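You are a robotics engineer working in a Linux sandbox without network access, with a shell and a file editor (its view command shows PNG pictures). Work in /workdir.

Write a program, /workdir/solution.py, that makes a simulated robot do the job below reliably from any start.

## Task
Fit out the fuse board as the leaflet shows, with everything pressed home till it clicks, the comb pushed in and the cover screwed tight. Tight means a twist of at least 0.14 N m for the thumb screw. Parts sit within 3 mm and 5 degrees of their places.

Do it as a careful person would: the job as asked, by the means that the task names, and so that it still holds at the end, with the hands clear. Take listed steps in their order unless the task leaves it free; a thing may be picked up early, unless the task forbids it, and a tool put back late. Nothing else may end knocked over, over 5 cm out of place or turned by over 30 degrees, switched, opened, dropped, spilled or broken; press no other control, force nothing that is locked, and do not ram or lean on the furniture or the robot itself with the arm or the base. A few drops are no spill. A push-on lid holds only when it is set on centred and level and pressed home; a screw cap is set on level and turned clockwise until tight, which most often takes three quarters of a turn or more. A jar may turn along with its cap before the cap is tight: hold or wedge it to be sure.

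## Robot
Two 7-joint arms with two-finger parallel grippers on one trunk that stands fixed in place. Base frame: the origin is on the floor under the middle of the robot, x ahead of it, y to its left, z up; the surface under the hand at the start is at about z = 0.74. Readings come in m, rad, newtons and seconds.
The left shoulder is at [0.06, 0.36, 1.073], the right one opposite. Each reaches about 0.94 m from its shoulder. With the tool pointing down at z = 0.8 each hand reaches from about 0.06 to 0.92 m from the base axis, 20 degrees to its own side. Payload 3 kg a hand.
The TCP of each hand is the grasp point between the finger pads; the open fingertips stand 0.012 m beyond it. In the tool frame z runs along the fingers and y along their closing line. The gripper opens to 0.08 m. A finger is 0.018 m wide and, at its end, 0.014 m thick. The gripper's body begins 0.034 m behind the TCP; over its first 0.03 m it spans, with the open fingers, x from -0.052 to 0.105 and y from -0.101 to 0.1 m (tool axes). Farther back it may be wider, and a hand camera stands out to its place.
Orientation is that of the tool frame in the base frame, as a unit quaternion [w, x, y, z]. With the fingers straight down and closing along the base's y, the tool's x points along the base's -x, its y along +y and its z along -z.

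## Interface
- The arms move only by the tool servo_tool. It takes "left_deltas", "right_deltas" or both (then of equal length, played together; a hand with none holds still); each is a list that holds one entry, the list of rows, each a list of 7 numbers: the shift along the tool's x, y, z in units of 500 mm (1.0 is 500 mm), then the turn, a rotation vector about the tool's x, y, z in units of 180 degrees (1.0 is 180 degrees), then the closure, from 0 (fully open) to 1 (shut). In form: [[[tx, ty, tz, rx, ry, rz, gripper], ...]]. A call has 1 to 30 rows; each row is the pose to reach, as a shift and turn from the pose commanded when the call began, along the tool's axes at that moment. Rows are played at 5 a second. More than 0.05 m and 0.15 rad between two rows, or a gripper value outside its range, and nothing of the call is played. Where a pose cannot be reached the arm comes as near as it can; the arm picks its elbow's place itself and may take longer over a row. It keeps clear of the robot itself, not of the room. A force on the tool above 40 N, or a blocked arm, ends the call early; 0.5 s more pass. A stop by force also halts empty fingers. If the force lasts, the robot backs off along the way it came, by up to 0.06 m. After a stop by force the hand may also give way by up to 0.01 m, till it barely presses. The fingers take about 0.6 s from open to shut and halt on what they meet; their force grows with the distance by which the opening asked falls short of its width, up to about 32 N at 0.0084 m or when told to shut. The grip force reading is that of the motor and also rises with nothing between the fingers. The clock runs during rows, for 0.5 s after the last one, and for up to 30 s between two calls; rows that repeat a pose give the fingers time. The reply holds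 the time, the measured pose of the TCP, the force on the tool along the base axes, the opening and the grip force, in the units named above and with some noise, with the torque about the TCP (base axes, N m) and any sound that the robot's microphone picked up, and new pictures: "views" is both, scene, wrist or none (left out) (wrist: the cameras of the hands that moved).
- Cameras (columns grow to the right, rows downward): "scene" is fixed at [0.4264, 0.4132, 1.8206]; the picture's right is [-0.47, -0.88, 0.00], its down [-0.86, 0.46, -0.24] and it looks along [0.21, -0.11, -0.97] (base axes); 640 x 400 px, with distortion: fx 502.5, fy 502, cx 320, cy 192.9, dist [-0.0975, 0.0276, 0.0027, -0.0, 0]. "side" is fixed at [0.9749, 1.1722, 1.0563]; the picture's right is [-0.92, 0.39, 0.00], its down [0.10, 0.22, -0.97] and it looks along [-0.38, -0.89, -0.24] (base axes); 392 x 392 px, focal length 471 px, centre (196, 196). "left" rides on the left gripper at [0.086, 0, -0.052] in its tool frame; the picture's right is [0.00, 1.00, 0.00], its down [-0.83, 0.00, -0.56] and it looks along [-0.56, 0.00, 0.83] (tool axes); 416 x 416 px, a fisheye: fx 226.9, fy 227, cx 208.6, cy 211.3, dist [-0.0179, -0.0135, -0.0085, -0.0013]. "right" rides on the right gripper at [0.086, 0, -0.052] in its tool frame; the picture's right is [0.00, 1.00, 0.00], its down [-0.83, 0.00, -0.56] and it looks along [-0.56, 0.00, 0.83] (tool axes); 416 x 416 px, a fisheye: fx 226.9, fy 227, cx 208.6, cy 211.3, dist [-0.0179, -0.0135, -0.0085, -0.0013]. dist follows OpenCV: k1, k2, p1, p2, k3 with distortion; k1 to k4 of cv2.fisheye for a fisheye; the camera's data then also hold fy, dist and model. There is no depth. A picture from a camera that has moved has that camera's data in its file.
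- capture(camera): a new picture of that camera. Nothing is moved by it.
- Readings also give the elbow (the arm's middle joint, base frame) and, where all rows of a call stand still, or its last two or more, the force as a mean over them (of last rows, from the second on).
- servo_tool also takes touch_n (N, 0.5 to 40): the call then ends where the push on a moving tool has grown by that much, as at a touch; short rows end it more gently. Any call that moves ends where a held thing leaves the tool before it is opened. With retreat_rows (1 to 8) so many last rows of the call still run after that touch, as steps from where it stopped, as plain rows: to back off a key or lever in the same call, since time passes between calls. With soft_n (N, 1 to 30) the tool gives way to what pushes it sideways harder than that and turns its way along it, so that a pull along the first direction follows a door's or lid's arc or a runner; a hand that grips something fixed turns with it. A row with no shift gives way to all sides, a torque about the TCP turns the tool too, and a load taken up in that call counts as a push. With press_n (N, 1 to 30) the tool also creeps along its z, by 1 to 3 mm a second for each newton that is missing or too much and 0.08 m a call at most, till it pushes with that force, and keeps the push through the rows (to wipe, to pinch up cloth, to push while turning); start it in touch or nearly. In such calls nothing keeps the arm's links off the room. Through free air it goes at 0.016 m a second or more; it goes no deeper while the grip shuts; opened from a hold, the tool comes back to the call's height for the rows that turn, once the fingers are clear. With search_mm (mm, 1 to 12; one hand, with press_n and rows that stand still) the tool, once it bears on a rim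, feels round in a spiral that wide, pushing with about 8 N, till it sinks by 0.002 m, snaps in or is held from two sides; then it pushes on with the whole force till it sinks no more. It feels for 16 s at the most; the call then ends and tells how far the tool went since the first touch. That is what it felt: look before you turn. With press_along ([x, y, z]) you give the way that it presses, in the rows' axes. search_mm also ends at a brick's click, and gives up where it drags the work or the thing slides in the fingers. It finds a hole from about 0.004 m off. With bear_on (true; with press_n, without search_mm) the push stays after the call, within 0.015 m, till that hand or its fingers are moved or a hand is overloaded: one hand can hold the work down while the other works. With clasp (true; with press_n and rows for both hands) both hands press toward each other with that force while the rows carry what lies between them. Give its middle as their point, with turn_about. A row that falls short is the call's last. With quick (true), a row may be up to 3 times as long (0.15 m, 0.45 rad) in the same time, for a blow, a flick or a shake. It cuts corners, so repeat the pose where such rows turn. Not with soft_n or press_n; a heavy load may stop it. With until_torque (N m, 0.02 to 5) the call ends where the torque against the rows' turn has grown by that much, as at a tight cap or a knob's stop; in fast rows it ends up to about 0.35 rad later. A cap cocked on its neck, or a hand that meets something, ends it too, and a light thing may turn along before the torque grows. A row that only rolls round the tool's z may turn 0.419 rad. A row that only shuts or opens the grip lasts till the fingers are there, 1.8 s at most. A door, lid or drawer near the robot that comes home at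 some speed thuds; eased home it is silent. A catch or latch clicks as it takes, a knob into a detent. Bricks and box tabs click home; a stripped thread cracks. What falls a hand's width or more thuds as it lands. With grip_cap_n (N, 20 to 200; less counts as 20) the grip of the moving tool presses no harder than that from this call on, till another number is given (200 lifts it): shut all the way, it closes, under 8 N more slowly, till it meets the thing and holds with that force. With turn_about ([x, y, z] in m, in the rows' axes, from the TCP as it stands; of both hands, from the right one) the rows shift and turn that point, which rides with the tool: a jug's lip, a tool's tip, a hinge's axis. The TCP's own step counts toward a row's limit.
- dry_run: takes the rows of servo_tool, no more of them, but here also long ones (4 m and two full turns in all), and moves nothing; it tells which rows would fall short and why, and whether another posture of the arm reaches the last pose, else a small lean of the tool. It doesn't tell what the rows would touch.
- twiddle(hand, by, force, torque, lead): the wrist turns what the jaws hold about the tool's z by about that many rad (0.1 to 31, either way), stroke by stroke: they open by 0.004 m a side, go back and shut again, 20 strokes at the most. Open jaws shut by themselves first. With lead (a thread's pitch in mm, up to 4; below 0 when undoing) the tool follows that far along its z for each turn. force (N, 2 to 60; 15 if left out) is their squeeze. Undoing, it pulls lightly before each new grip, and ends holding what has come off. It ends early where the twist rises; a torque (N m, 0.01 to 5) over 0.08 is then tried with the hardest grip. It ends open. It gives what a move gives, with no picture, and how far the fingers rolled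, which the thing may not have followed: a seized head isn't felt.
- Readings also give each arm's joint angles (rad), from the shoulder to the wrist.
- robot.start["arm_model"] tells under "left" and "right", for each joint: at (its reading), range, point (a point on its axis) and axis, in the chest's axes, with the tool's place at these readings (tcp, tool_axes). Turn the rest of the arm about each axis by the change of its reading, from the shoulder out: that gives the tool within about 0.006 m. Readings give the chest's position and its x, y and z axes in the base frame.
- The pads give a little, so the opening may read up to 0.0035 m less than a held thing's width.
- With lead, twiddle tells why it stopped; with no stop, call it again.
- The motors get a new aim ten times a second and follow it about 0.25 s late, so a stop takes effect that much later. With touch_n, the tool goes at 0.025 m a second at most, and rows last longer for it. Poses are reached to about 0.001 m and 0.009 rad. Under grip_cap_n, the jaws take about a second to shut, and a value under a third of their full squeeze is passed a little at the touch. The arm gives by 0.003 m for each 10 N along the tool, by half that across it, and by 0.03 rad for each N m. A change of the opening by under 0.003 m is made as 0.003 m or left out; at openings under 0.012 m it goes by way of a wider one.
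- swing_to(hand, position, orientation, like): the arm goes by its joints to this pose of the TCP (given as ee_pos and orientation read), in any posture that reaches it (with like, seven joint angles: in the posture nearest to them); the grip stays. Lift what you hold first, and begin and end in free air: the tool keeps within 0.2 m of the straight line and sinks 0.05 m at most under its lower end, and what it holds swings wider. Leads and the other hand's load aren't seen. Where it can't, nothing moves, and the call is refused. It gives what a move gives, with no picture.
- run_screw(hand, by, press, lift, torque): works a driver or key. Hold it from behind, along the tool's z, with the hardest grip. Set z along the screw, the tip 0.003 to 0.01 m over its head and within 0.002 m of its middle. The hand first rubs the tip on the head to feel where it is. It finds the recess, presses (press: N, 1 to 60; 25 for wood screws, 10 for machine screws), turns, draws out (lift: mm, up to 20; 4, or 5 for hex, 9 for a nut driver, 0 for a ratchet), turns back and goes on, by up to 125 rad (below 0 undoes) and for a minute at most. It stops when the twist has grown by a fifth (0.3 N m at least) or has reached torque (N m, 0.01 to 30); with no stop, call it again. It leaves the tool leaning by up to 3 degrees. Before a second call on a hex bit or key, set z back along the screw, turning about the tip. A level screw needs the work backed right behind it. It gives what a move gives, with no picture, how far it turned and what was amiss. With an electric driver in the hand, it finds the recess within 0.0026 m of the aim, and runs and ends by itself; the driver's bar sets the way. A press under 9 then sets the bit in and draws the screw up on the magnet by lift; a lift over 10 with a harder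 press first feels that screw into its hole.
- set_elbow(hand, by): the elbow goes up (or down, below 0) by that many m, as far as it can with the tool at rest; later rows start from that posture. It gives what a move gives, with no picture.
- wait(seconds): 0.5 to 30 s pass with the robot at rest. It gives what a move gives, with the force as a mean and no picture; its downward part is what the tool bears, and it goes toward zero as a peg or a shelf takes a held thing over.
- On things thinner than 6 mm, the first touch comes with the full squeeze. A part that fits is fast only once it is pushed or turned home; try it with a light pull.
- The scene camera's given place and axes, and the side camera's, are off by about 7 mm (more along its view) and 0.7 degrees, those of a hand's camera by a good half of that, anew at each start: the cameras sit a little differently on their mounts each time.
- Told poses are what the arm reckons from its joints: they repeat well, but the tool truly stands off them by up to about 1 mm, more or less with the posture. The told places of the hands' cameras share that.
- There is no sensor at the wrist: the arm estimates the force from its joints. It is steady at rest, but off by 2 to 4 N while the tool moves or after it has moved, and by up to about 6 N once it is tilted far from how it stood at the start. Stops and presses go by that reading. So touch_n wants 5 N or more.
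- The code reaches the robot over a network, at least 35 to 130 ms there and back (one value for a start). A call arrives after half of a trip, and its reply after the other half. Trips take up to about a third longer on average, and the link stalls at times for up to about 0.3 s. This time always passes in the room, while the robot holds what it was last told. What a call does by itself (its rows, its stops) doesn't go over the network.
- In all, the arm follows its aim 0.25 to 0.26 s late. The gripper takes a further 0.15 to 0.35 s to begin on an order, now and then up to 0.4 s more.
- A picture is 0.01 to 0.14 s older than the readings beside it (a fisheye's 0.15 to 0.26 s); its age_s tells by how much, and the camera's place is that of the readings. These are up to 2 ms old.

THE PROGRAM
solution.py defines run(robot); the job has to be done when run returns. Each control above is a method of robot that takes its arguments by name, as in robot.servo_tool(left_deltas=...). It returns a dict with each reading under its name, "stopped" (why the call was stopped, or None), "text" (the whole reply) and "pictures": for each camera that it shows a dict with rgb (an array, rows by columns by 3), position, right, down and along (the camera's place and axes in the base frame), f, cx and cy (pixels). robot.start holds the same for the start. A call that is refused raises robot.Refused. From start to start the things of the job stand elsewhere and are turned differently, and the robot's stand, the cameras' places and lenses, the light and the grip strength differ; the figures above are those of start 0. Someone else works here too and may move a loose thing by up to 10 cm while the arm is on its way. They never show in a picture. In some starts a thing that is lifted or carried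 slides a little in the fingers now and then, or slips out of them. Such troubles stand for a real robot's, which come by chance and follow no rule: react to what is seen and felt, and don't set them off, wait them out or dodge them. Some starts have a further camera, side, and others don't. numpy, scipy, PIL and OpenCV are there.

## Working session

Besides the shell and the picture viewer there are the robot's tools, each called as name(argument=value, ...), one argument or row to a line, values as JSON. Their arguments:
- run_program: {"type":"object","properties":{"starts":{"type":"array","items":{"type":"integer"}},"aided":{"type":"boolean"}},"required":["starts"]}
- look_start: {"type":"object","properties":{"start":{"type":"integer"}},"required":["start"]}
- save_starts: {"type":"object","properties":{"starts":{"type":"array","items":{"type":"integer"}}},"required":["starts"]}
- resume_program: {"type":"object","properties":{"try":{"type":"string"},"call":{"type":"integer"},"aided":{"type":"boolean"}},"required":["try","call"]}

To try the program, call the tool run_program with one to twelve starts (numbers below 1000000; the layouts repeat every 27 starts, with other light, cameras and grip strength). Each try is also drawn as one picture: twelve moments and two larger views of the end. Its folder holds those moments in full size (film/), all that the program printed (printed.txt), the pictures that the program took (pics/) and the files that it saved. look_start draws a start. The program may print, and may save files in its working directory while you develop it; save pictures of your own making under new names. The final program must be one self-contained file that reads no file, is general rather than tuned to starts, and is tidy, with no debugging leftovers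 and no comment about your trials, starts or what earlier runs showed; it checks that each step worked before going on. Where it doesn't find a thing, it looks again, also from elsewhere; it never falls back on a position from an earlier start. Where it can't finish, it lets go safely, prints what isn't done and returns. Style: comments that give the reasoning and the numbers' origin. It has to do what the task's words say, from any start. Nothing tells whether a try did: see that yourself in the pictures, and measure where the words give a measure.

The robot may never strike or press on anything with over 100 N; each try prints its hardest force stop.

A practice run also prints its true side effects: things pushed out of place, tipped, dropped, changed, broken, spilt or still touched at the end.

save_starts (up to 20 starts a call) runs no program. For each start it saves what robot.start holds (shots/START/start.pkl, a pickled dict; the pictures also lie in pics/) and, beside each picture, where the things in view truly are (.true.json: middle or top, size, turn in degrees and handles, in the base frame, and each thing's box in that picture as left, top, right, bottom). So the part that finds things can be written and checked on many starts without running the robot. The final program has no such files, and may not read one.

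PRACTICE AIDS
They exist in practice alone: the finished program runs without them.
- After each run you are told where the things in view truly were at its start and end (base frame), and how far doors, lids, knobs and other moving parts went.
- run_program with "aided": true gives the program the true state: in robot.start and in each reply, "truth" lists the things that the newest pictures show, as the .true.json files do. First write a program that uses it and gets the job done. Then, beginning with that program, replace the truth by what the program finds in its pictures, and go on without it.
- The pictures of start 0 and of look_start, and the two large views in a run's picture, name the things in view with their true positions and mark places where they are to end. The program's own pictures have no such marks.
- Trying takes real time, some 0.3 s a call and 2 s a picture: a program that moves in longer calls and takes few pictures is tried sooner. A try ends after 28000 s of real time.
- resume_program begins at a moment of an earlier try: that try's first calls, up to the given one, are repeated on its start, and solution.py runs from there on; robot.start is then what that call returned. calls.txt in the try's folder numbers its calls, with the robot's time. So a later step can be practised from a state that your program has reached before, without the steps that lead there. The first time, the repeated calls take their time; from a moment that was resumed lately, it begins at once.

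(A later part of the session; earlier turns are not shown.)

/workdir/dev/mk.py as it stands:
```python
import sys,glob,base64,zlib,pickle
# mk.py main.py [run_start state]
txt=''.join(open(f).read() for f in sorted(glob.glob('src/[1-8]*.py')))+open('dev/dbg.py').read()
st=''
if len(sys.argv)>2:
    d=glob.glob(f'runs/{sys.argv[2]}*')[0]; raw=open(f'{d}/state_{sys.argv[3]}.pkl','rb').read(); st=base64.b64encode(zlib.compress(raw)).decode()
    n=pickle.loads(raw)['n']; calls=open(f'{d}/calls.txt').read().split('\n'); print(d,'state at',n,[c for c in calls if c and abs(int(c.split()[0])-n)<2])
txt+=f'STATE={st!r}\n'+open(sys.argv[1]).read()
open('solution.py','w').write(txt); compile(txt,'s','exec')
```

run_program(
  starts=[35,36,37,38,39,40,41,42],
)

```text
start 35: the program ran to its end; ended at 1850 s after 583 calls; force stops 0; side effects: none; picture: runs/038_start35/film.png
truly, at the start (base frame, m): fuse board box middle [0.684, 0.27, 0.771], turned -134.0 degrees; comb busbar middle [0.528, 0.327, 0.748], turned -148.0 degrees; cable entry plate middle [0.611, 0.434, 0.753], turned -138.0 degrees; cable entry plate middle [0.661, 0.419, 0.753], turned -143.0 degrees; fuse board cover middle [0.923, 0.486, 0.763], turned -146.0 degrees; red main switch middle [0.527, 0.046, 0.778], turned -146.0 degrees; blue residual current switch middle [0.591, 0.095, 0.778], turned -160.0 degrees; yellow twenty-five amp breaker middle [0.408, 0.067, 0.778], turned -130.0 degrees; blue twenty amp breaker middle [0.524, 0.182, 0.778], turned -151.0 degrees; grey sixteen amp breaker middle [0.371, 0.003, 0.778], turned -126.0 degrees; grey sixteen amp breaker middle [0.482, 0.158, 0.778], turned -136.0 degrees; red ten amp breaker middle [0.446, 0.118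, 0.778], turned -148.0 degrees; green six amp breaker middle [0.509, -0.094, 0.778], turned -146.0 degrees; blue neutral bar middle [0.421, 0.208, 0.752], turned -126.0 degrees; green earth bar middle [0.345, 0.14, 0.752], turned -119.0 degrees; blanking plug middle [0.672, 0.502, 0.748], turned -157.0 degrees
truly, at the end (base frame, m): fuse board box middle [0.658, 0.291, 0.771], turned -137.0 degrees; comb busbar middle [0.625, 0.314, 0.774], turned -137.0 degrees; cable entry plate middle [0.759, 0.256, 0.761], turned -137.0 degrees; cable entry plate middle [0.686, 0.188, 0.761], turned 43.0 degrees; fuse board cover middle [0.657, 0.291, 0.797], turned -137.0 degrees; red main switch middle [0.723, 0.351, 0.785], turned -137.0 degrees; blue residual current switch middle [0.697, 0.327, 0.785], turned -137.0 degrees; yellow twenty-five amp breaker middle [0.678, 0.309, 0.785], turned -137.0 degrees; blue twenty amp breaker middle [0.665, 0.297, 0.785], turned -137.0 degrees; grey sixteen amp breaker middle [0.652, 0.285, 0.785], turned -137.0 degrees; grey sixteen amp breaker middle [0.639, 0.272, 0.785], turned -137.0 degrees; red ten amp breaker middle [0.626, 0.26, 0.785], turned -137.0 degrees; green six amp breaker middle [0.613, 0.248, 0.785], turned -137.0 degrees; blue neutral bar middle [0.741, 0.278, 0.756], turned 43.0 degrees; green earth bar middle [0.665, 0.207, 0.756], turned 43.0 degrees; blanking plug middle [0.586, 0.224, 0.808], turned 43.0 degrees
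#583 !! END [] real 2562 setbacks 1

start 36: the program ran to its end; ended at 1695 s after 537 calls; force stops 0; side effects: none; picture: runs/038_start36/film.png
truly, at the start (base frame, m): fuse board box middle [0.72, 0.236, 0.771], turned -138.0 degrees; comb busbar middle [0.554, 0.331, 0.748], turned -124.0 degrees; cable entry plate middle [0.539, 0.392, 0.753], turned -136.0 degrees; cable entry plate middle [0.7, 0.409, 0.753], turned -139.0 degrees; fuse board cover middle [0.907, 0.455, 0.763], turned -135.0 degrees; red main switch middle [0.558, -0.022, 0.778], turned -148.0 degrees; blue residual current switch middle [0.6, 0.052, 0.778], turned -140.0 degrees; yellow twenty-five amp breaker middle [0.41, 0.074, 0.778], turned -143.0 degrees; blue twenty amp breaker middle [0.532, 0.181, 0.778], turned -136.0 degrees; grey sixteen amp breaker middle [0.333, 0.037, 0.778], turned -118.0 degrees; grey sixteen amp breaker middle [0.481, 0.138, 0.778], turned -132.0 degrees; red ten amp breaker middle [0.495, 0.059, 0.778], turned -138.0 degrees; green six amp breaker middle [0.517, -0.068, 0.778], turned -134.0 degrees; blue neutral bar middle [0.426, 0.311, 0.752], turned -139.0 degrees; green earth bar middle [0.356, 0.17, 0.752], turned -150.0 degrees; blanking plug middle [0.675, 0.463, 0.748], turned -116.0 degrees
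truly, at the end (base frame, m): fuse board box middle [0.692, 0.252, 0.771], turned -139.0 degrees; comb busbar middle [0.66, 0.277, 0.774], turned -139.0 degrees; cable entry plate middle [0.79, 0.214, 0.761], turned -139.0 degrees; cable entry plate middle [0.715, 0.148, 0.761], turned -139.0 degrees; fuse board cover middle [0.692, 0.252, 0.797], turned -139.0 degrees; red main switch middle [0.759, 0.31, 0.785], turned -139.0 degrees; blue residual current switch middle [0.732, 0.287, 0.785], turned -139.0 degrees; yellow twenty-five amp breaker middle [0.712, 0.269, 0.785], turned -139.0 degrees; blue twenty amp breaker middle [0.698, 0.258, 0.785], turned -139.0 degrees; grey sixteen amp breaker middle [0.685, 0.246, 0.785], turned -139.0 degrees; grey sixteen amp breaker middle [0.671, 0.234, 0.785], turned -140.0 degrees; red ten amp breaker middle [0.658, 0.223, 0.785], turned -139.0 degrees; green six amp breaker middle [0.644, 0.211, 0.785], turned -139.0 degrees; blue neutral bar middle [0.774, 0.236, 0.756], turned 41.0 degrees; green earth bar middle [0.695, 0.168, 0.756], turned 41.0 degrees; blanking plug middle [0.618, 0.188, 0.808], turned 40.0 degrees
#537 !! END [] real 2428 setbacks 2

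start 37: the program ran to its end; ended at 1684 s after 531 calls; force stops 0; side effects: none; picture: runs/038_start37/film.png
truly, at the start (base frame, m): fuse board box middle [0.706, 0.242, 0.771], turned -134.0 degrees; comb busbar middle [0.546, 0.262, 0.748], turned -134.0 degrees; cable entry plate middle [0.571, 0.408, 0.753], turned -144.0 degrees; cable entry plate middle [0.626, 0.352, 0.753], turned -127.0 degrees; fuse board cover middle [0.923, 0.471, 0.763], turned -127.0 degrees; red main switch middle [0.57, -0.012, 0.778], turned -156.0 degrees; blue residual current switch middle [0.582, 0.088, 0.778], turned -147.0 degrees; yellow twenty-five amp breaker middle [0.416, 0.063, 0.778], turned -129.0 degrees; blue twenty amp breaker middle [0.506, 0.168, 0.778], turned -132.0 degrees; grey sixteen amp breaker middle [0.426, -0.048, 0.778], turned -127.0 degrees; grey sixteen amp breaker middle [0.465, 0.15, 0.778], turned -143.0 degrees; red ten amp breaker middle [0.481, 0.06, 0.778], turned -136.0 degrees; green six amp breaker middle [0.531, -0.102, 0.778], turned -138.0 degrees; blue neutral bar middle [0.444, 0.28, 0.752], turned -118.0 degrees; green earth bar middle [0.362, 0.01, 0.752], turned -139.0 degrees; blanking plug middle [0.668, 0.476, 0.748], turned -137.0 degrees
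truly, at the end (base frame, m): fuse board box middle [0.687, 0.256, 0.771], turned -137.0 degrees; comb busbar middle [0.654, 0.28, 0.774], turned -136.0 degrees; cable entry plate middle [0.715, 0.153, 0.761], turned -137.0 degrees; cable entry plate middle [0.788, 0.221, 0.761], turned -137.0 degrees; fuse board cover middle [0.687, 0.256, 0.797], turned -137.0 degrees; red main switch middle [0.752, 0.316, 0.785], turned -137.0 degrees; blue residual current switch middle [0.726, 0.292, 0.785], turned -137.0 degrees; yellow twenty-five amp breaker middle [0.707, 0.274, 0.785], turned -137.0 degrees; blue twenty amp breaker middle [0.694, 0.262, 0.785], turned -137.0 degrees; grey sixteen amp breaker middle [0.668, 0.237, 0.785], turned -137.0 degrees; grey sixteen amp breaker middle [0.681, 0.25, 0.785], turned -137.0 degrees; red ten amp breaker middle [0.655, 0.225, 0.785], turned -137.0 degrees; green six amp breaker middle [0.642, 0.213, 0.785], turned -137.0 degrees; blue neutral bar middle [0.77, 0.243, 0.756], turned -137.0 degrees; green earth bar middle [0.694, 0.172, 0.756], turned 43.0 degrees; blanking plug middle [0.616, 0.189, 0.808], turned 43.0 degrees
#531 !! END [] real 2336 setbacks 1

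start 38: the program ran to its end; ended at 1669 s after 514 calls; force stops 0; side effects: none; picture: runs/038_start38/film.png
truly, at the start (base frame, m): fuse board box middle [0.702, 0.266, 0.771], turned -133.0 degrees; comb busbar middle [0.521, 0.312, 0.748], turned -127.0 degrees; cable entry plate middle [0.526, 0.415, 0.753], turned -136.0 degrees; cable entry plate middle [0.621, 0.41, 0.753], turned -135.0 degrees; fuse board cover middle [0.933, 0.451, 0.763], turned -129.0 degrees; red main switch middle [0.562, -0.015, 0.778], turned -171.0 degrees; blue residual current switch middle [0.598, 0.102, 0.778], turned -131.0 degrees; yellow twenty-five amp breaker middle [0.427, 0.072, 0.778], turned -130.0 degrees; blue twenty amp breaker middle [0.506, 0.185, 0.778], turned -139.0 degrees; grey sixteen amp breaker middle [0.349, 0.034, 0.778], turned -146.0 degrees; grey sixteen amp breaker middle [0.483, 0.141, 0.778], turned -130.0 degrees; red ten amp breaker middle [0.439, 0.124, 0.778], turned -131.0 degrees; green six amp breaker middle [0.437, -0.024, 0.778], turned -104.0 degrees; blue neutral bar middle [0.426, 0.301, 0.752], turned -148.0 degrees; green earth bar middle [0.423, 0.209, 0.752], turned -138.0 degrees; blanking plug middle [0.689, 0.478, 0.748], turned -129.0 degrees
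truly, at the end (base frame, m): fuse board box middle [0.698, 0.272, 0.771], turned -135.0 degrees; comb busbar middle [0.663, 0.294, 0.774], turned -135.0 degrees; cable entry plate middle [0.801, 0.242, 0.761], turned 45.0 degrees; cable entry plate middle [0.73, 0.171, 0.761], turned -135.0 degrees; fuse board cover middle [0.698, 0.273, 0.797], turned -135.0 degrees; red main switch middle [0.761, 0.336, 0.785], turned -135.0 degrees; blue residual current switch middle [0.736, 0.31, 0.785], turned -135.0 degrees; yellow twenty-five amp breaker middle [0.717, 0.291, 0.785], turned -135.0 degrees; blue twenty amp breaker middle [0.705, 0.279, 0.785], turned -135.0 degrees; grey sixteen amp breaker middle [0.692, 0.266, 0.785], turned -134.0 degrees; grey sixteen amp breaker middle [0.68, 0.253, 0.785], turned -135.0 degrees; red ten amp breaker middle [0.667, 0.241, 0.785], turned -135.0 degrees; green six amp breaker middle [0.655, 0.228, 0.785], turned -135.0 degrees; blue neutral bar middle [0.782, 0.263, 0.756], turned 45.0 degrees; green earth bar middle [0.709, 0.189, 0.756], turned -135.0 degrees; blanking plug middle [0.629, 0.203, 0.808], turned 45.0 degrees
#514 !! END [] real 2382 setbacks 0

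start 39: the program ran to its end; ended at 1821 s after 598 calls; force stops 0; side effects: none; picture: runs/038_start39/film.png
truly, at the start (base frame, m): fuse board box middle [0.698, 0.256, 0.771], turned -138.0 degrees; comb busbar middle [0.553, 0.304, 0.748], turned -137.0 degrees; cable entry plate middle [0.63, 0.496, 0.753], turned -133.0 degrees; cable entry plate middle [0.634, 0.419, 0.753], turned -120.0 degrees; fuse board cover middle [0.93, 0.479, 0.763], turned -129.0 degrees; red main switch middle [0.518, 0.003, 0.778], turned -143.0 degrees; blue residual current switch middle [0.58, 0.072, 0.778], turned -131.0 degrees; yellow twenty-five amp breaker middle [0.426, 0.069, 0.778], turned -122.0 degrees; blue twenty amp breaker middle [0.509, 0.175, 0.778], turned -141.0 degrees; grey sixteen amp breaker middle [0.363, -0.013, 0.778], turned -113.0 degrees; grey sixteen amp breaker middle [0.468, 0.155, 0.778], turned -143.0 degrees; red ten amp breaker middle [0.448, 0.109, 0.778], turned -135.0 degrees; green six amp breaker middle [0.461, -0.055, 0.778], turned -142.0 degrees; blue neutral bar middle [0.453, 0.282, 0.752], turned -141.0 degrees; green earth bar middle [0.327, 0.195, 0.752], turned -151.0 degrees; blanking plug middle [0.675, 0.469, 0.748], turned -141.0 degrees
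truly, at the end (base frame, m): fuse board box middle [0.68, 0.269, 0.771], turned -138.0 degrees; comb busbar middle [0.648, 0.293, 0.774], turned -138.0 degrees; cable entry plate middle [0.78, 0.232, 0.761], turned -138.0 degrees; cable entry plate middle [0.706, 0.165, 0.761], turned -138.0 degrees; fuse board cover middle [0.68, 0.268, 0.797], turned -138.0 degrees; red main switch middle [0.747, 0.328, 0.785], turned -139.0 degrees; blue residual current switch middle [0.72, 0.304, 0.785], turned -138.0 degrees; yellow twenty-five amp breaker middle [0.7, 0.286, 0.785], turned -138.0 degrees; blue twenty amp breaker middle [0.687, 0.275, 0.785], turned -138.0 degrees; grey sixteen amp breaker middle [0.661, 0.251, 0.785], turned -138.0 degrees; grey sixteen amp breaker middle [0.674, 0.263, 0.785], turned -138.0 degrees; red ten amp breaker middle [0.647, 0.239, 0.785], turned -138.0 degrees; green six amp breaker middle [0.634, 0.227, 0.785], turned -138.0 degrees; blue neutral bar middle [0.763, 0.254, 0.756], turned 42.0 degrees; green earth bar middle [0.686, 0.185, 0.756], turned -138.0 degrees; blanking plug middle [0.607, 0.203, 0.808], turned -138.0 degrees
#598 !! END [] real 2634 setbacks 4

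start 40: the program ran to its end; ended at 1674 s after 520 calls; force stops 0; side effects: none; picture: runs/038_start40/film.png
truly, at the start (base frame, m): fuse board box middle [0.674, 0.249, 0.771], turned -133.0 degrees; comb busbar middle [0.509, 0.298, 0.748], turned -143.0 degrees; cable entry plate middle [0.617, 0.485, 0.753], turned -143.0 degrees; cable entry plate middle [0.574, 0.414, 0.753], turned -122.0 degrees; fuse board cover middle [0.894, 0.445, 0.763], turned -132.0 degrees; red main switch middle [0.516, 0.032, 0.778], turned -145.0 degrees; blue residual current switch middle [0.592, 0.086, 0.778], turned -145.0 degrees; yellow twenty-five amp breaker middle [0.403, 0.097, 0.778], turned -136.0 degrees; blue twenty amp breaker middle [0.529, 0.164, 0.778], turned -130.0 degrees; grey sixteen amp breaker middle [0.426, -0.054, 0.778], turned -139.0 degrees; grey sixteen amp breaker middle [0.487, 0.152, 0.778], turned -133.0 degrees; red ten amp breaker middle [0.441, 0.13, 0.778], turned -146.0 degrees; green six amp breaker middle [0.471, -0.039, 0.778], turned -138.0 degrees; blue neutral bar middle [0.426, 0.284, 0.752], turned -126.0 degrees; green earth bar middle [0.362, 0.195, 0.752], turned -127.0 degrees; blanking plug middle [0.696, 0.477, 0.748], turned -115.0 degrees
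truly, at the end (base frame, m): fuse board box middle [0.666, 0.249, 0.771], turned -134.0 degrees; comb busbar middle [0.632, 0.271, 0.774], turned -134.0 degrees; cable entry plate middle [0.768, 0.221, 0.761], turned -134.0 degrees; cable entry plate middle [0.7, 0.148, 0.761], turned -134.0 degrees; fuse board cover middle [0.666, 0.249, 0.797], turned -134.0 degrees; red main switch middle [0.728, 0.313, 0.785], turned -134.0 degrees; blue residual current switch middle [0.703, 0.287, 0.785], turned -134.0 degrees; yellow twenty-five amp breaker middle [0.685, 0.268, 0.785], turned -134.0 degrees; blue twenty amp breaker middle [0.673, 0.255, 0.785], turned -134.0 degrees; grey sixteen amp breaker middle [0.648, 0.23, 0.785], turned -134.0 degrees; grey sixteen amp breaker middle [0.66, 0.242, 0.785], turned -134.0 degrees; red ten amp breaker middle [0.636, 0.217, 0.785], turned -134.0 degrees; green six amp breaker middle [0.623, 0.204, 0.785], turned -134.0 degrees; blue neutral bar middle [0.75, 0.241, 0.756], turned 46.0 degrees; green earth bar middle [0.678, 0.166, 0.756], turned -133.0 degrees; blanking plug middle [0.598, 0.178, 0.808], turned 46.0 degrees
#520 !! END [] real 2386 setbacks 3

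start 41: the program ran to its end; ended at 1824 s after 575 calls; force stops 1, the hardest at 40 N; side effects: none; picture: runs/038_start41/film.png
truly, at the start (base frame, m): fuse board box middle [0.698, 0.252, 0.771], turned -137.0 degrees; comb busbar middle [0.532, 0.328, 0.748], turned -130.0 degrees; cable entry plate middle [0.605, 0.415, 0.753], turned -112.0 degrees; cable entry plate middle [0.609, 0.348, 0.753], turned -141.0 degrees; fuse board cover middle [0.916, 0.482, 0.763], turned -127.0 degrees; red main switch middle [0.514, 0.012, 0.778], turned -122.0 degrees; blue residual current switch middle [0.579, 0.085, 0.778], turned -133.0 degrees; yellow twenty-five amp breaker middle [0.401, 0.071, 0.778], turned -131.0 degrees; blue twenty amp breaker middle [0.499, 0.196, 0.778], turned -114.0 degrees; grey sixteen amp breaker middle [0.438, -0.045, 0.778], turned -140.0 degrees; grey sixteen amp breaker middle [0.473, 0.146, 0.778], turned -125.0 degrees; red ten amp breaker middle [0.433, 0.108, 0.778], turned -126.0 degrees; green six amp breaker middle [0.508, -0.056, 0.778], turned -136.0 degrees; blue neutral bar middle [0.432, 0.239, 0.752], turned -125.0 degrees; green earth bar middle [0.317, 0.09, 0.752], turned -140.0 degrees; blanking plug middle [0.678, 0.442, 0.748], turned -168.0 degrees
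truly, at the end (base frame, m): fuse board box middle [0.682, 0.255, 0.771], turned -138.0 degrees; comb busbar middle [0.65, 0.28, 0.774], turned -138.0 degrees; cable entry plate middle [0.707, 0.152, 0.761], turned -138.0 degrees; cable entry plate middle [0.781, 0.219, 0.761], turned -138.0 degrees; fuse board cover middle [0.682, 0.255, 0.797], turned -138.0 degrees; red main switch middle [0.748, 0.314, 0.785], turned -138.0 degrees; blue residual current switch middle [0.722, 0.291, 0.785], turned -138.0 degrees; yellow twenty-five amp breaker middle [0.702, 0.273, 0.785], turned -138.0 degrees; blue twenty amp breaker middle [0.689, 0.261, 0.785], turned -138.0 degrees; grey sixteen amp breaker middle [0.675, 0.249, 0.785], turned -138.0 degrees; grey sixteen amp breaker middle [0.662, 0.237, 0.785], turned -138.0 degrees; red ten amp breaker middle [0.649, 0.225, 0.785], turned -138.0 degrees; green six amp breaker middle [0.636, 0.214, 0.785], turned -138.0 degrees; blue neutral bar middle [0.765, 0.241, 0.756], turned -138.0 degrees; green earth bar middle [0.687, 0.171, 0.756], turned 42.0 degrees; blanking plug middle [0.609, 0.19, 0.808], turned -138.0 degrees
#575 !! END [] real 2487 setbacks 2

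start 42: the program ran to its end; ended at 1731 s after 554 calls; force stops 0; side effects: none; picture: runs/038_start42/film.png
truly, at the start (base frame, m): fuse board box middle [0.714, 0.24, 0.771], turned -135.0 degrees; comb busbar middle [0.565, 0.292, 0.748], turned -149.0 degrees; cable entry plate middle [0.571, 0.444, 0.753], turned -136.0 degrees; cable entry plate middle [0.569, 0.382, 0.753], turned -145.0 degrees; fuse board cover middle [0.907, 0.459, 0.763], turned -142.0 degrees; red main switch middle [0.567, -0.012, 0.778], turned -131.0 degrees; blue residual current switch middle [0.578, 0.073, 0.778], turned -125.0 degrees; yellow twenty-five amp breaker middle [0.405, 0.086, 0.778], turned -118.0 degrees; blue twenty amp breaker middle [0.51, 0.195, 0.778], turned -148.0 degrees; grey sixteen amp breaker middle [0.351, 0.049, 0.778], turned -156.0 degrees; grey sixteen amp breaker middle [0.473, 0.155, 0.778], turned -143.0 degrees; red ten amp breaker middle [0.445, 0.125, 0.778], turned -135.0 degrees; green six amp breaker middle [0.558, -0.094, 0.778], turned -149.0 degrees; blue neutral bar middle [0.465, 0.297, 0.752], turned -123.0 degrees; green earth bar middle [0.351, 0.192, 0.752], turned -127.0 degrees; blanking plug middle [0.661, 0.451, 0.748], turned -129.0 degrees
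truly, at the end (base frame, m): fuse board box middle [0.689, 0.249, 0.771], turned -136.0 degrees; comb busbar middle [0.655, 0.273, 0.774], turned -136.0 degrees; cable entry plate middle [0.718, 0.147, 0.761], turned -136.0 degrees; cable entry plate middle [0.789, 0.216, 0.761], turned -136.0 degrees; fuse board cover middle [0.689, 0.249, 0.797], turned -136.0 degrees; red main switch middle [0.752, 0.311, 0.785], turned -136.0 degrees; blue residual current switch middle [0.727, 0.286, 0.785], turned -136.0 degrees; yellow twenty-five amp breaker middle [0.708, 0.268, 0.785], turned -136.0 degrees; blue twenty amp breaker middle [0.695, 0.255, 0.785], turned -136.0 degrees; grey sixteen amp breaker middle [0.669, 0.23, 0.785], turned -136.0 degrees; grey sixteen amp breaker middle [0.682, 0.243, 0.785], turned -136.0 degrees; red ten amp breaker middle [0.657, 0.218, 0.785], turned -136.0 degrees; green six amp breaker middle [0.644, 0.206, 0.785], turned -136.0 degrees; blue neutral bar middle [0.772, 0.238, 0.756], turned -136.0 degrees; green earth bar middle [0.697, 0.166, 0.756], turned 44.0 degrees; blanking plug middle [0.618, 0.181, 0.808], turned -136.0 degrees
#554 !! END [] real 2469 setbacks 1
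```

```bash
cd /workdir; for s in 35 36 37 38 39 40 41 42; do echo "== $s"; grep -h '!!\|knob\|EXCEPTION\|crack\|force on the tool above\|thud' runs/038_start$s/log.txt | cut -c1-170; done; ls runs/038_start35 | grep -v '^fit_\|^state_'; ls runs/038_start35/film
```

```text
== 35
#83 !! part has slipped out of the fingers
#481 knob proud=0.79 turned=40.63
#514 knob proud=0.89 turned=40.44
#546 knob proud=0.69 turned=40.42
#581 knob proud=0.79 turned=40.79
#583 !! END [] real 2562 setbacks 1
== 36
#156 !! part has slipped out of the fingers
#172 !! part has slipped out of the fingers
#431 knob proud=0.99 turned=40.63
#464 knob proud=0.89 turned=40.7
#499 knob proud=0.98 turned=40.7
#535 knob proud=1.07 turned=40.63
#537 !! END [] real 2428 setbacks 2
== 37
#402 !! thumb screw 1 has slid in the fingers
#429 knob proud=0.39 turned=40.63
#462 knob proud=0.49 turned=40.72
#497 knob proud=0.6 turned=40.89
#529 knob proud=0.69 turned=40.81
#531 !! END [] real 2336 setbacks 1
== 38
#414 knob proud=0.79 turned=40.63
#446 knob proud=0.59 turned=40.7
#481 knob proud=0.68 turned=40.88
#512 knob proud=0.58 turned=40.81
#514 !! END [] real 2382 setbacks 0
== 39
#69 !! part has slipped out of the fingers
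#170 !! part has slipped out of the fingers
#213 !! residual current switch has slid in the fingers
#368 !! part has slipped out of the fingers
#495 knob proud=0.4 turned=41.09
#528 knob proud=0.5 turned=40.7
#564 knob proud=0.49 turned=40.95
#596 knob proud=0.59 turned=40.63
#598 !! END [] real 2634 setbacks 4
== 40
#55 !! neutral bar did not go in
#158 !! part has slipped out of the fingers
#326 !! cover has slid in the fingers
#417 knob proud=-0.28 turned=40.81
#450 knob proud=0.11 turned=40.61
#485 knob proud=0.3 turned=40.88
#518 knob proud=-0.0 turned=41.16
#520 !! END [] real 2386 setbacks 3
== 41
#74 !! neutral bar did not go home
#87 !! neutral bar did not go home
#473 knob proud=-0.7 turned=40.63
#505 knob proud=-0.21 turned=40.7
#541 knob proud=-0.12 turned=40.7
#573 knob proud=-0.35 turned=40.61
#575 !! END [] real 2487 setbacks 2
== 42
#318 !! cover did not go in
#440 knob proud=0.48 turned=37.93
#476 knob proud=0.38 turned=40.7
#516 knob proud=0.38 turned=37.91
#552 knob proud=0.18 turned=38.1
#554 !! END [] real 2469 setbacks 1
calls.txt
film
film.png
log.txt
pics
printed.txt
review_0091.pkl
solution.py
00_0s.png
01_38s.png
02_106s.png
03_154s.png
04_231s.png
05_338s.png
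06_523s.png
07_723s.png
08_999s.png
09_1235s.png
10_1570s.png
11_1850s.png
```

View /workdir/runs/038_start41/film.png

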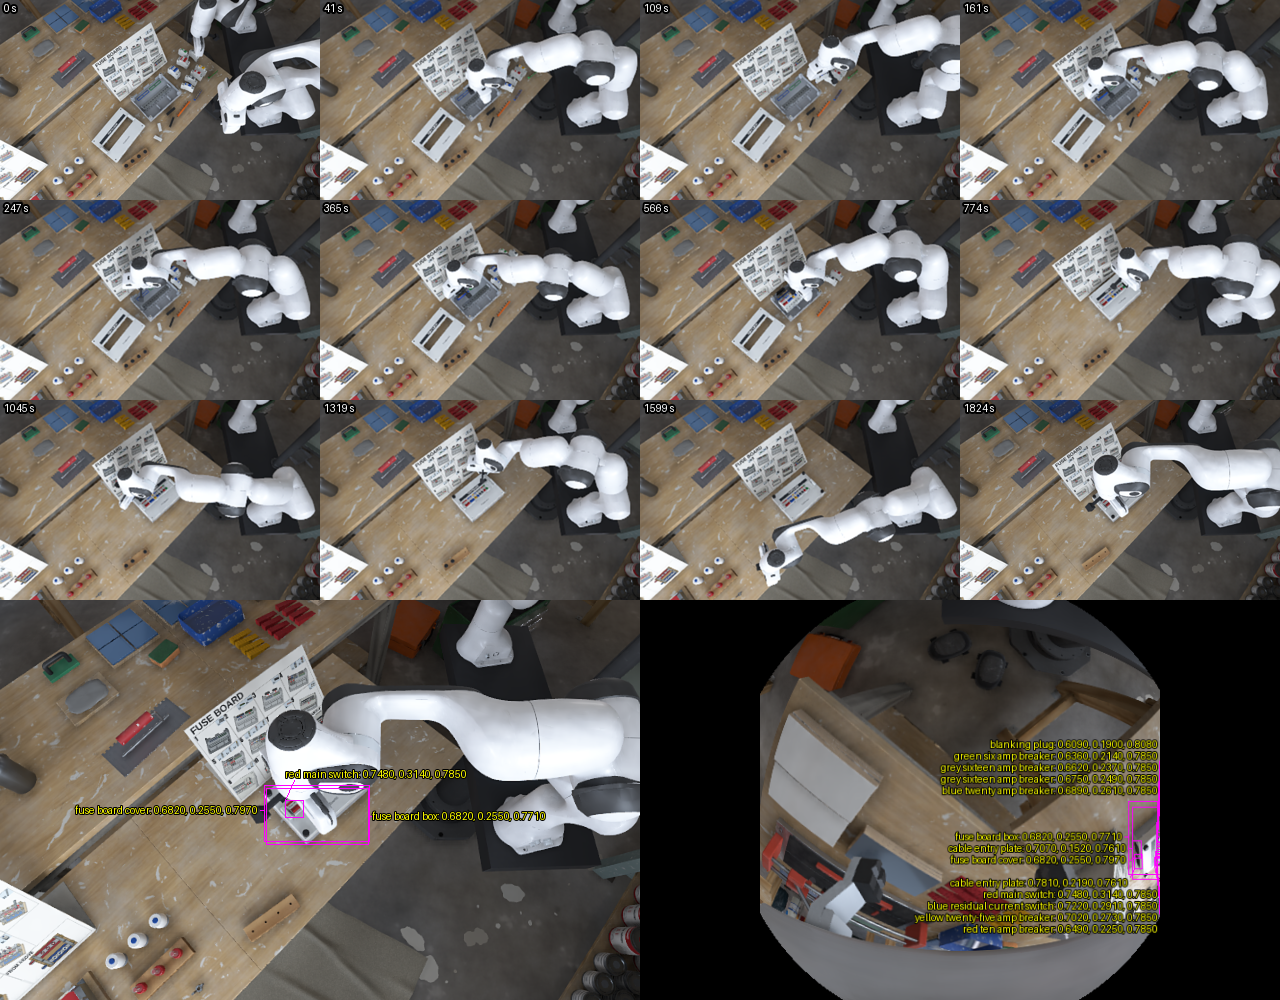

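```bash
cd /workdir; cat dev/lg.sh dev/ev.sh; W=190 dev/lg.sh 038_start41 46 112 all | cut -c1-190
```

```text
#!/bin/bash
# lg.sh run from to [all]
d=$(ls -d runs/$1* | head -1)
awk -v a=$2 -v b=$3 -v all=$4 '{n=$1; sub("#","",n); if (n+0>=a && n+0<=b && (all!="" || substr($0,1,1)=="#")) print}' $d/log.txt | sed -E 's/np\.float(64|32)\(([^)]*)\)/\2/g; s/array\(//g; s/ +/ /g; s/\[ /[/g; s/-?0\.([] ,])/0\1/g; s/merit=/m/; s/edges=/e/; s/moved=//' | cut -c1-${W:-170}
#!/bin/bash
# ev.sh run from to : events only
W=400 dev/lg.sh $1 $2 $3 | grep -v -E "newest|twist|lent m|touch tool|confirm|measure|review |STATE|found [a-z]+ |^#[0-9]+ hold |HOME|gripped|pressed clicked=True|lowered proud=-?[01]\." | python3 -c "
import sys,re
for l in sys.stdin:
    l=l.strip()
    if ' seek ' in l:
        f=re.findall(r'\((-?[\d.]+), \[([^\]]*)\]',l); b=max(f,key=lambda x:float(x[0])) if f else ('','')
        l=l.split('found=')[0]+' '.join(x[0] for x in f)+' ['+b[1]+']'
    l=re.sub(r'(\d)\.\d\b(?=[ ,\]])',r'\1',l) if 'seek' not in l else re.sub(r'(\d\d)\.\d\b',r'\1',l)
    l=re.sub(r'(\d)\. ',r'\1 ',l).replace(' ,',',').replace(', ',' ').replace('blanking ','').replace('breaker','brk').replace('hold=','').replace(' None)',')')
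    print(l[:${W:-120}])
"
 46 servo l t109 p[541.7 174.7 905.2] f[1.1 1.4 -1.7] o44.4 j[0 0 -0.7] 
 47 servo l t112 p[567.5 162.7 903.8] f[2.3 1.1 -1.8] o44.4 j[0.1 0 -2. ] 
#48 hold blue breaker 6 gain=0.61 e0.68 [0 -0.2 -0.7 0.1 0.6 0 ]
 49 servo l t118 touch_n=6 p[567.5 162.4 805.2] f[2.9 1.4 -0.4] o44.4 j[0.1 -0.1 -1.9] ['row 4 : TOUCH;']
#49 set down blue breaker 6 at=[567.3 162.2 739.9 -0.1 0.2 44.7]
 50 servo l t119 p[567.5 162.4 805.2] f[2.9 1.6 -0.3] o50.4 j[0.1 -0.1 -1.9] 
 51 servo l t120 p[567.9 162. 847. ] f[1.6 0.7 -0.6] o50.4 j[0.1 -0.1 -2. ] 
#51 plan neutral bar hold=(1.7, [0, 0, 16., 180, 0, 0]), 26, 0, None)
 52 servo l t125 p[476.3 212.9 846.6] f[2. 0.8 -0.9] o26.4 j[-0.2 0.1 0.1] 
 53 servo l t128 p[431.1 238.8 847.6] f[0.2 0.9 -0.8] o26.4 j[-0.3 0 1.2] 
#54 measure neutral bar m0.94 e0.56 [-1.8 0 0 0 0 -0.1]
#54 newest m0.94 e0.56 sees=1
 55 servo l t132 touch_n=8 p[432. 239.9 781.1] f[1.6 1.9 -0.2] o26.4 j[-0.2 0.4 1. ] 
#56 measure neutral bar m1.0 e0.63 [-0.6 0.1 0 0 0 0 ]
#56 newest m1.04 e0.67 sees=1
 57 servo l t134 touch_n=8 p[432.9 240.8 755.9] f[2.3 1. -0.8] o26.4 j[-0.1 0.4 0.9] 
 58 servo l t135 p[432.9 240.8 756. ] f[2.5 0.9 -0.8] o11.2 j[-0.1 0.4 0.9] 
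#58 gripped left opening=11.2 width=12.0 force=[2.3 1.2 0.2]
 59 servo l t138 p[475.5 222.8 855.4] f[2.3 0.5 -0.5] o11.2 j[-0.4 0.1 1.2] 
 60 servo l t142 p[664.8 233.8 855.8] f[1.2 0.8 -1.4] o11.2 j[0 0 -1.] 
 61 servo l t146 p[779.9 240.6 855.6] f[2. -0.2 -0.7] o11.2 j[0.2 -0.1 -2.2] 
#62 hold neutral bar gain=0.73 e0.72 [0.6 -0.3 -0.3 0.2 0.4 -0.1]
#62 measure box m1.39 e0.57 [0.4 0 0 0 0 0 ]
#62 newest m1.39 e0.57 sees=1
 63 servo l t150 touch_n=8 p[778.1 239.1 766.9] f[1.7 0.7 -1.7] o11.2 j[0.2 -0.1 -2.2] 
#64 hold neutral bar gain=0.64 e0.63 [1.4 0.1 -0.6 -0.5 0.3 0 ]
#64 measure box m1.28 e0.49 [-0.3 0.1 0 0 0 0.1]
#64 newest m1.13 e0.38 sees=1
 65 servo l t153 touch_n=8 p[779.8 240.4 767. ] f[1.1 0.5 -1.7] o11.2 j[0.2 -0.1 -2.2] 
 66 servo l t154 touch_n=6 p[779.9 240.3 764.5] f[1.4 -0.1 -1.8] o11.2 j[0.2 -0.1 -2.2] ['row 2 : TOUCH;']
#66 lowered proud=2.42 entry=[0 0 2.1 0 -9.4 179.8] at=[-0.3 0.3 3. -0.1 -9. 179.6]
 67 servo l t155 p[780 240.4 764.5] f[1.3 0 -1.4] o17.2 j[0.2 -0.1 -2.2] 
 68 servo l t157 p[779.6 240.2 849.2] f[2.6 1.8 -0.7] o17.2 j[0.2 -0.1 -2.2] 
 69 servo l t161 p[780.8 239.5 847.3] f[2.7 0.7 -0.7] o36.0 j[-0.1 0.1 -0.7] 
#70 measure box m1.31 e0.54 [-0.2 -0.4 0 0 0 -0.1]
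#70 newest m1.31 e0.54 sees=1
#70 measure neutral bar m1.4 e0.57 [1.6 -1.6 0 0 0 -2. ]
#70 newest m1.4 e0.57 sees=1
#70 confirm neutral bar offset=[-1.6 1.6 1.5 0 0 -2. ]
 71 servo l t165 touch_n=6 p[780.5 239.4 783.3] f[2.6 0.9 0.5] o36.0 j[-0.1 0.1 -0.7] ['row 2 : TOUCH;']
#71 touch tool=[-0.1 0.1 -3.3 0.1 0.1 -0.1]
 72 servo l t167 press_n=30 p[782. 238.9 781. ] f[-1.5 1.4 23.2] o36.0 j[-0.1 0.1 -0.7] 
 73 servo l t168 p[781.8 239. 781.1] f[6.2 -0.3 17.4] o36.0 j[-0.1 0.1 -0.7] 
#73 fingertips proud=1.06
 74 servo l t170 p[778.3 240.2 837.4] f[1.4 1.6 -1.2] o36.0 j[-0.1 0.1 -0.7] 
#74 !! neutral bar did not go home
 75 servo l t172 p[778.4 240.2 893. ] f[0.9 0.5 -1. ] o36.0 j[-0.1 0.1 -0.7] 
 76 servo l t176 p[814.2 263.5 900.2] f[1.2 0.9 -0.7] o36.0 j[0.2 -0.2 -2.3] 
 78 servo l t179 p[761.4 273.9 900 ] f[1.5 1.3 -0.3] o36.0 j[-0.1 0.1 -0.9] 
 80 servo l t183 p[747. 221.6 899.4] f[2. 0.5 -0.2] o36.0 j[-0.3 0.2 0.5] 
#81 review box m1.28
#81 review left entry plate m1.4
#81 review right entry plate m1.29
#81 review residual current switch m1.11
#81 review blanking plug 11 m1.28
#81 seek neutral bar found=[(1.12, [783.1, 240.7, 748.0, 2.5, 0.3, -137.5])]
 82 servo l t197 p[781.5 239. 847.5] f[1.9 1. -0.6] o36.0 j[-0.1 0.1 -0.7] 
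#83 measure box m1.33 e0.56 [0.4 0.4 0 0 0 0.1]
#83 newest m1.33 e0.56 sees=1
#83 measure neutral bar m1.34 e0.52 [0.6 0.2 0 0 0 0.2]
#83 newest m1.34 e0.52 sees=1
#83 confirm neutral bar offset=[-1.6 0.1 3.9 0.5 1.9 0.1]
 84 servo l t201 touch_n=6 p[782.2 238.7 783.2] f[0.9 1.9 0.1] o36.0 j[-0.1 0.1 -0.7] ['row 3 : TOUCH;']
#84 touch tool=[-0.5 0.4 -3.2 -0.2 -0.1 0.1]
 85 servo l t202 press_n=30 p[784.7 238.9 782.4] f[-3. 2.3 11. ] o36.0 j[-0.1 0.1 -0.7] ['row 4 : the force on the tool passed its limit at 40 N (the readings are from after the ']
 86 servo l t203 p[784.7 238.6 782.5] f[1.6 0.6 0.7] o36.0 j[-0.1 0.1 -0.7] 
#86 fingertips proud=2.46
 87 servo l t205 p[784.5 238.9 846.2] f[1.5 1. -0.9] o36.0 j[-0.1 0.1 -0.7] 
#87 !! neutral bar did not go home
 88 servo l t206 p[784.5 238.8 892.1] f[1.3 0.9 0.3] o36.0 j[-0.1 0 -0.7] 
 89 servo l t210 p[812.7 266.9 899.8] f[1.2 0.5 -1.1] o36.0 j[0.2 -0.2 -2.2] 
 91 servo l t214 p[755.1 268. 899.6] f[2.2 2.1 0.3] o36.0 j[-0.1 0.1 -0.7] 
 93 servo l t218 p[750.8 215.3 900.2] f[2.2 1.8 -0.3] o36.0 j[-0.3 0.2 0.7] 
#94 review box m1.26
#94 review left entry plate m1.38
#94 review right entry plate m1.26
#94 review residual current switch m1.19
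#94 review blanking plug 11 m1.32
#94 seek neutral bar found=[(1.02, [785.8, 240.3, 748.0, 4.9, -1.1, -137.8])]
#94 plan neutral bar hold=(3.6, [0 , 0 , 21.5, 179.9, 0 , 5.1]), 26, 0, None)
 95 servo l t233 p[784.1 240.5 848.4] f[1. 0.6 0.1] o26.0 j[-0.3 0.3 0.7] 
#96 measure neutral bar m0.91 e0.41 [0 0.3 0 0 0 -0.2]
#96 newest m0.91 e0.41 sees=1
 97 servo l t237 touch_n=8 p[784.2 239.7 794.7] f[1.6 2.2 0.5] o26.0 j[-0.3 0.3 0.7] 
#98 measure neutral bar m0.96 e0.45 [-0.2 0 0 0 0 0.1]
#98 newest m1.01 e0.48 sees=1
 99 servo l t239 touch_n=8 p[784.8 240.1 769.3] f[1.5 1.3 0.7] o26.0 j[-0.2 0.3 0.7] 
 100 servo l t240 p[784.9 240.2 769.4] f[1.2 1. 1. ] o10.8 j[-0.2 0.3 0.7] 
#100 gripped left opening=10.8 width=12.0 force=[1. 0.9 1. ]
 101 servo l t242 p[784.9 239.3 863.6] f[1.6 1.4 -1.2] o10.8 j[-0.3 0.3 0.7] 
 102 servo l t247 p[782.4 240.6 864.4] f[1.4 1.9 -1.7] o10.8 j[0.1 -0.1 -1.3] 
 103 servo l t250 p[781. 240.7 860.6] f[1.8 0.9 0.1] o10.8 j[0.3 -0.2 -2.1] 
#104 hold neutral bar gain=0.68 e0.67 [0.5 -0.4 0.4 -0.6 0.3 0.2]
#104 measure box m1.36 e0.54 [-0.3 0.7 0 0 0 0 ]
#104 newest m1.36 e0.54 sees=1
 105 servo l t254 touch_n=8 p[782. 240.2 773.3] f[1.8 0.9 -1.2] o10.8 j[0.2 -0.3 -2.1] 
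#106 hold neutral bar gain=0.61 e0.56 [0.5 -0.9 2. -1.2 1.3 0.2]
#106 measure box m1.3 e0.5 [0.1 -0.2 0 0 0 0 ]
#106 newest m1.22 e0.44 sees=1
 107 servo l t257 touch_n=8 p[782. 240.3 771.9] f[1.9 0.9 -1.6] o10.8 j[0.2 -0.3 -2.1] 
 108 servo l t258 touch_n=6 p[781.5 240.6 770.7] f[2.9 0.5 -1.3] o10.8 j[0.2 -0.3 -2.1] ['row 2 : TOUCH;']
#108 lowered proud=3.16 entry=[0 0 2.1 0 -9.4 179.8] at=[-0.3 -0.2 3.8 0.2 -9.4 179.6]
#109 hold neutral bar gain=0.67 e0.56 [0.2 0.5 0.2 0.6 -0.1 0 ]
 110 servo l t276 press_n=8 search_mm=2.5 p[780 237.3 767.3] f[1.7 0.9 6.7] o11.2 j[0.2 -0.3 -2.1] ['the left tool went since the first touch: [-0.0019, -0.0024, -0.0023]']
 111 servo l t277 p[780.2 237.4 767.3] f[3.5 -0.4 6.5] o11.2 j[0.2 -0.3 -2.1] 
#111 felt proud=-0.24 at=[2.7 1.3 0.4 0.7 -9.6 179.6]
 112 servo l t279 p[780.4 237.4 767.9] f[1.2 1. 0.5] o16.8 j[0.2 -0.3 -2.1] 
```

```bash
cd /workdir; W=190 dev/lg.sh 038_start40 42 72 all | cut -c1-190; echo; W=190 dev/lg.sh 038_start42 300 350 | cut -c1-190; grep -h twidd runs/038_start42/log.txt | cut -c1-260 | head -8
```

```text
#42 measure neutral bar m1.02 e0.64 [-0.1 -0.2 0 0 0 0 ]
#42 newest m1.1 e0.7 sees=1
 43 servo l t100 touch_n=8 p[425.1 285.3 758.8] f[0.1 1.6 2.8] o26.2 j[0 0.1 1.1] 
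 44 servo l t102 p[425.1 285.3 758.8] f[0.1 1.7 3.1] o11.0 j[0 0.1 1.1] 
#44 gripped left opening=11.0 width=12.0 force=[0 1.3 3. ]
 45 servo l t104 p[509.2 259.4 857.4] f[0.7 0.6 -0.6] o11.0 j[-0.1 0 1.2] 
 46 servo l t109 p[668.4 248. 857.1] f[-0.9 1.4 0.9] o10.8 j[0.3 -0.2 -0.8] 
 47 servo l t112 p[756.7 242.4 858. ] f[-0.6 0.7 1.5] o10.8 j[0.4 -0.4 -1.9] 
#48 hold neutral bar gain=0.73 e0.65 [0.3 -0.3 1.2 0 -0.1 -0.2]
#48 measure box m1.25 e0.59 [0.6 0.2 0 0 0 0 ]
#48 newest m1.25 e0.59 sees=1
 49 servo l t116 touch_n=8 p[756. 241.7 769.4] f[0.8 0.1 3. ] o10.8 j[0.4 -0.5 -1.9] 
#50 hold neutral bar gain=0.57 e0.41 [0 -0.7 0.6 -0.1 0.1 0.1]
#50 measure box m1.18 e0.54 [0.2 0 0 0 0 -0.1]
#50 newest m1.08 e0.46 sees=1
 51 servo l t119 touch_n=8 p[756. 241.4 768.1] f[0.6 0.2 2.2] o10.8 j[0.4 -0.5 -1.9] 
 52 servo l t120 touch_n=6 p[756.4 241.1 767. ] f[0.5 -0.8 2. ] o10.8 j[0.4 -0.5 -1.9] ['row 2 : TOUCH;']
#52 lowered proud=3.28 entry=[0 0 1.5 0 0 180 ] at=[0.3 0.5 3.3 0.2 -0.1 -179.8]
#53 hold neutral bar gain=0.56 e0.5 [-0.6 -0.3 0.1 -0.3 0.3 0.1]
 54 servo l t138 press_n=8 search_mm=2.5 p[757.9 243.6 766.5] f[-0.1 0.4 8.9] o10.8 j[0.4 -0.5 -1.9] ['the left tool went since the first touch: [0.0011, 0.0025, -0.0003]']
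 55 servo l t139 p[757.8 242.9 766.7] f[-1.5 1.4 6. ] o10.8 j[0.4 -0.5 -1.9] 
#55 felt proud=2.98 at=[-2. 0.4 3. -0.1 0.2 -179.7]
#55 !! neutral bar did not go in
 56 servo l t141 p[757.6 242.6 854.8] f[1.8 1.4 1.5] o10.8 j[0.4 -0.4 -1.9] 
 57 servo l t143 p[756.6 241.5 857.4] f[-0.1 1.1 -0.2] o10.8 j[0.4 -0.4 -1.9] 
#58 hold neutral bar gain=0.72 e0.7 [-0.2 -0.1 2.8 0 0.5 -0.3]
#58 measure box m1.37 e0.6 [-1.1 -0.1 0 0 0 0.3]
#58 newest m1.37 e0.6 sees=1
 59 servo l t149 touch_n=8 p[757. 242.5 769.3] f[1.5 1. 3.6] o10.8 j[0.4 -0.5 -1.9] 
#60 hold neutral bar gain=0.63 e0.56 [0.1 -0.1 0.9 -0.2 -0.2 -0.1]
#60 measure box m1.27 e0.56 [-0.1 0.1 0 0 0 0 ]
#60 newest m1.12 e0.47 sees=1
 61 servo l t151 touch_n=8 p[756.8 243.3 768. ] f[1.1 0.4 2.4] o10.8 j[0.4 -0.4 -1.9] 
 62 servo l t152 touch_n=6 p[757.5 243. 765.4] f[-0.5 -0.9 0.5] o10.8 j[0.4 -0.5 -1.9] ['heard: snap', 'row 2 : TOUCH;']
#62 lowered proud=1.68 entry=[0 0 1.5 0 0 180 ] at=[-0.2 0.3 1.7 -0.1 -0.2 180 ]
 63 servo l t154 press_n=30 p[758.8 243. 765.4] f[-3.1 -0.3 23.8] o10.8 j[0.4 -0.5 -1.9] 
 64 servo l t155 p[758.4 243.1 765.4] f[5.2 -1.9 15.5] o10.8 j[0.4 -0.5 -1.9] 
#64 pressed clicked=True
 65 servo l t157 p[758.3 243.1 765.3] f[0.5 -0.3 2.6] o16.8 j[0.4 -0.5 -1.9] 
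 66 servo l t159 p[756. 244.1 835.8] f[0.1 1.5 1.1] o16.8 j[0.4 -0.4 -1.9] 
 67 servo l t160 p[756.1 243.9 846.6] f[-0.3 -0.5 0.1] o16.8 j[0.4 -0.4 -1.9] 
#67 HOME neutral bar 
#67 STATE 1 real=312.7
#67 plan earth bar hold=(6.4, [0 , 0 , 23.5, 0 , -170 , 0 ]), 20, 20, None)
 68 servo l t171 p[545.8 219. 854.9] f[1.2 -0.7 2. ] o19.8 j[0.6 0.4 -1. ] 
 69 servo l t176 p[356.4 197.1 856.5] f[1.9 -0.5 1.8] o19.8 j[0.9 1.6 0 ] 
#70 measure earth bar m1.1 e0.5 [1.1 1.1 0 0 0 0.1]
#70 newest m1.1 e0.5 sees=1
 71 servo l t179 touch_n=8 p[357.1 198.2 786.9] f[0.7 1.1 2.3] o19.8 j[0.6 2.3 -0.9] 
#72 measure earth bar m1.22 e0.6 [0 -0.1 0 0 0 -0.2]
#72 newest m1.36 e0.72 sees=1

#301 measure box m1.25 e0.57 [-0.3 -0.4 0 0 0 -0.1]
#301 newest m1.25 e0.57 sees=1
#303 measure cover m1.6 e0.75 [-0.5 -1.1 0 0 0 0 ]
#303 newest m1.6 e0.75 sees=1
#305 measure cover m1.48 e0.64 [0.1 0.5 0 0 0 0 ]
#305 newest m1.36 e0.57 sees=1
#307 gripped left opening=11.8 width=11.7 force=[0.5 0.7 1.4]
#310 hold cover gain=0.37 e0.57 [0 0.9 -1.4 0.4 0.4 -0.3]
#312 hold cover gain=0.36 e0.63 [0.4 0.4 -1. 0.3 0.2 0.2]
#314 lowered proud=30.59 entry=[0 0 0 0 0 0] at=[0.1 -0.1 30.6 0.3 0 0 ]
#315 hold cover gain=0.43 e0.64 [0.4 -0.2 -1. 0.4 2.1 0 ]
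#318 hold cover gain=0.4 e0.64 [1. 0.2 -0.8 0.2 3.1 0.4]
#318 felt proud=17.14 at=[-0.6 -5.8 17.3 -4.7 3. -0.1]
#318 !! cover did not go in
#321 hold cover gain=0.8 e0.72 [0 -0.1 0.2 -0.1 0.1 -0.2]
#322 set down cover at=[444.1 79.8 744.6 -0.1 0 135. ]
#324 plan cover hold=(0.8, [118.8, 0 , 48. , -127.3, 127.3, 0 ]), 26, 0, None)
#326 measure box m1.26 e0.6 [-0.2 -0.4 0 0 0 -0.1]
#326 newest m1.26 e0.6 sees=1
#329 measure cover m1.7 e0.8 [0 4.5 0 0 0 0.3]
#329 newest m1.7 e0.8 sees=1
#331 measure cover m1.69 e0.79 [0 -0.1 0 0 0 0 ]
#331 newest m1.68 e0.78 sees=1
#333 gripped left opening=11.8 width=11.7 force=[0.2 -0.5 1.6]
#336 hold cover gain=0.45 e0.71 [-0.8 0.3 0 0.7 -0.3 -0.2]
#338 hold cover gain=0.47 e0.67 [0.3 0.6 0.1 0.1 0 0 ]
#340 lowered proud=1.11 entry=[0 0 0 0 0 0] at=[-0.4 -0.1 1.1 -0.1 0.3 0.1]
#346 measure box m1.27 e0.59 [0.3 0 0 0 0 0.1]
#346 newest m1.36 e0.6 sees=1
#346 HOME cover 
#346 STATE 14 real=976.61
#346 plan blanking plug 11 hold=(1.8, [0, 0, 18., 180, 0, 0]), 66, 0, None)
#348 measure blanking plug 11 m1.43 e0.71 [-0.4 1. 0 0 0 -0.1]
#348 newest m1.43 e0.71 sees=1
#350 measure blanking plug 11 m1.31 e0.7 [0 -0.1 0 0 0 -0.2]
#350 newest m1.22 e0.68 sees=1
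   431 twidd l t869 by=25 torque=0.2 lead=0.7 force=15 p[835.5 273.3 824.7] f[ 0.2 -0.7  1.8] o31.2 j[ 0.5 -0.5 -3.3] ['fingers rolled: 16.93', 'strokes: 6']
   433 twidd l t931 by=25 torque=0.2 lead=0.7 force=15 p[835.9 273.1 822.5] f[ 0.6 -0.1  1.3] o31.2 j[ 0.5 -0.5 -3.3] ['fingers rolled: 15.708', 'strokes: 6']
   435 twidd l t975 by=25 torque=0.2 lead=0.7 force=15 p[835.8 273.4 822.9] f[ 0.8 -1.4 -0.1] o30.8 j[ 0.2 -0.2 -1.4] ['fingers rolled: 4.992', 'strokes: 5', 'stopped: the twist at the wrist rose to the torque asked for']
   437 twidd l t990 by=3 torque=0.4 lead=0.7 force=60 p[835.7 273.6 822.9] f[ 0.6 -0.1  0.6] o29.6 j[ 0.2 -0.3 -1.7] ['fingers rolled: 0.297', 'strokes: 2', 'stopped: the twist at the wrist rose to the torque asked for']
   467 twidd l t1109 by=25 torque=0.2 lead=0.7 force=15 p[667.3 107.5 824.3] f[ 1.3 -0.2  1.7] o31.2 j[ 0.7 -0.7 -3.3] ['fingers rolled: 17.453', 'strokes: 7']
   469 twidd l t1172 by=25 torque=0.2 lead=0.7 force=15 p[665.6 107.4 823.1] f[ 1.  -0.8  1. ] o31.2 j[ 0.8 -0.8 -3.5] ['fingers rolled: 15.882', 'strokes: 6']
   471 twidd l t1208 by=25 torque=0.2 lead=0.7 force=15 p[665.7 108.5 823.4] f[ 1.9 -0.7  1.1] o30.8 j[ 0.3 -0.3 -1. ] ['fingers rolled: 4.363', 'strokes: 4', 'stopped: the twist at the wrist rose to the torque asked for']
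   473 twidd l t1230 by=3 torque=0.4 lead=0.7 force=60 p[664.9 108.3 822.6] f[ 0.7 -1.6  0.1] o29.6 j[ 0.7 -0.7 -3. ] ['fingers rolled: 3.002', 'strokes: 3']
```

```bash
cd /workdir; sed -i 's/^GROUP=.*/GROUP=range(0,4); COUNT=4; CUT=True; SALT=1/' dev/m6.py; python dev/mk.py dev/m6.py; tail -3 solution.py
```

```text
    arm.follow=dropping
SKIP=True; EARLY=0.3
GROUP=range(0,4); COUNT=4; CUT=True; SALT=1
```

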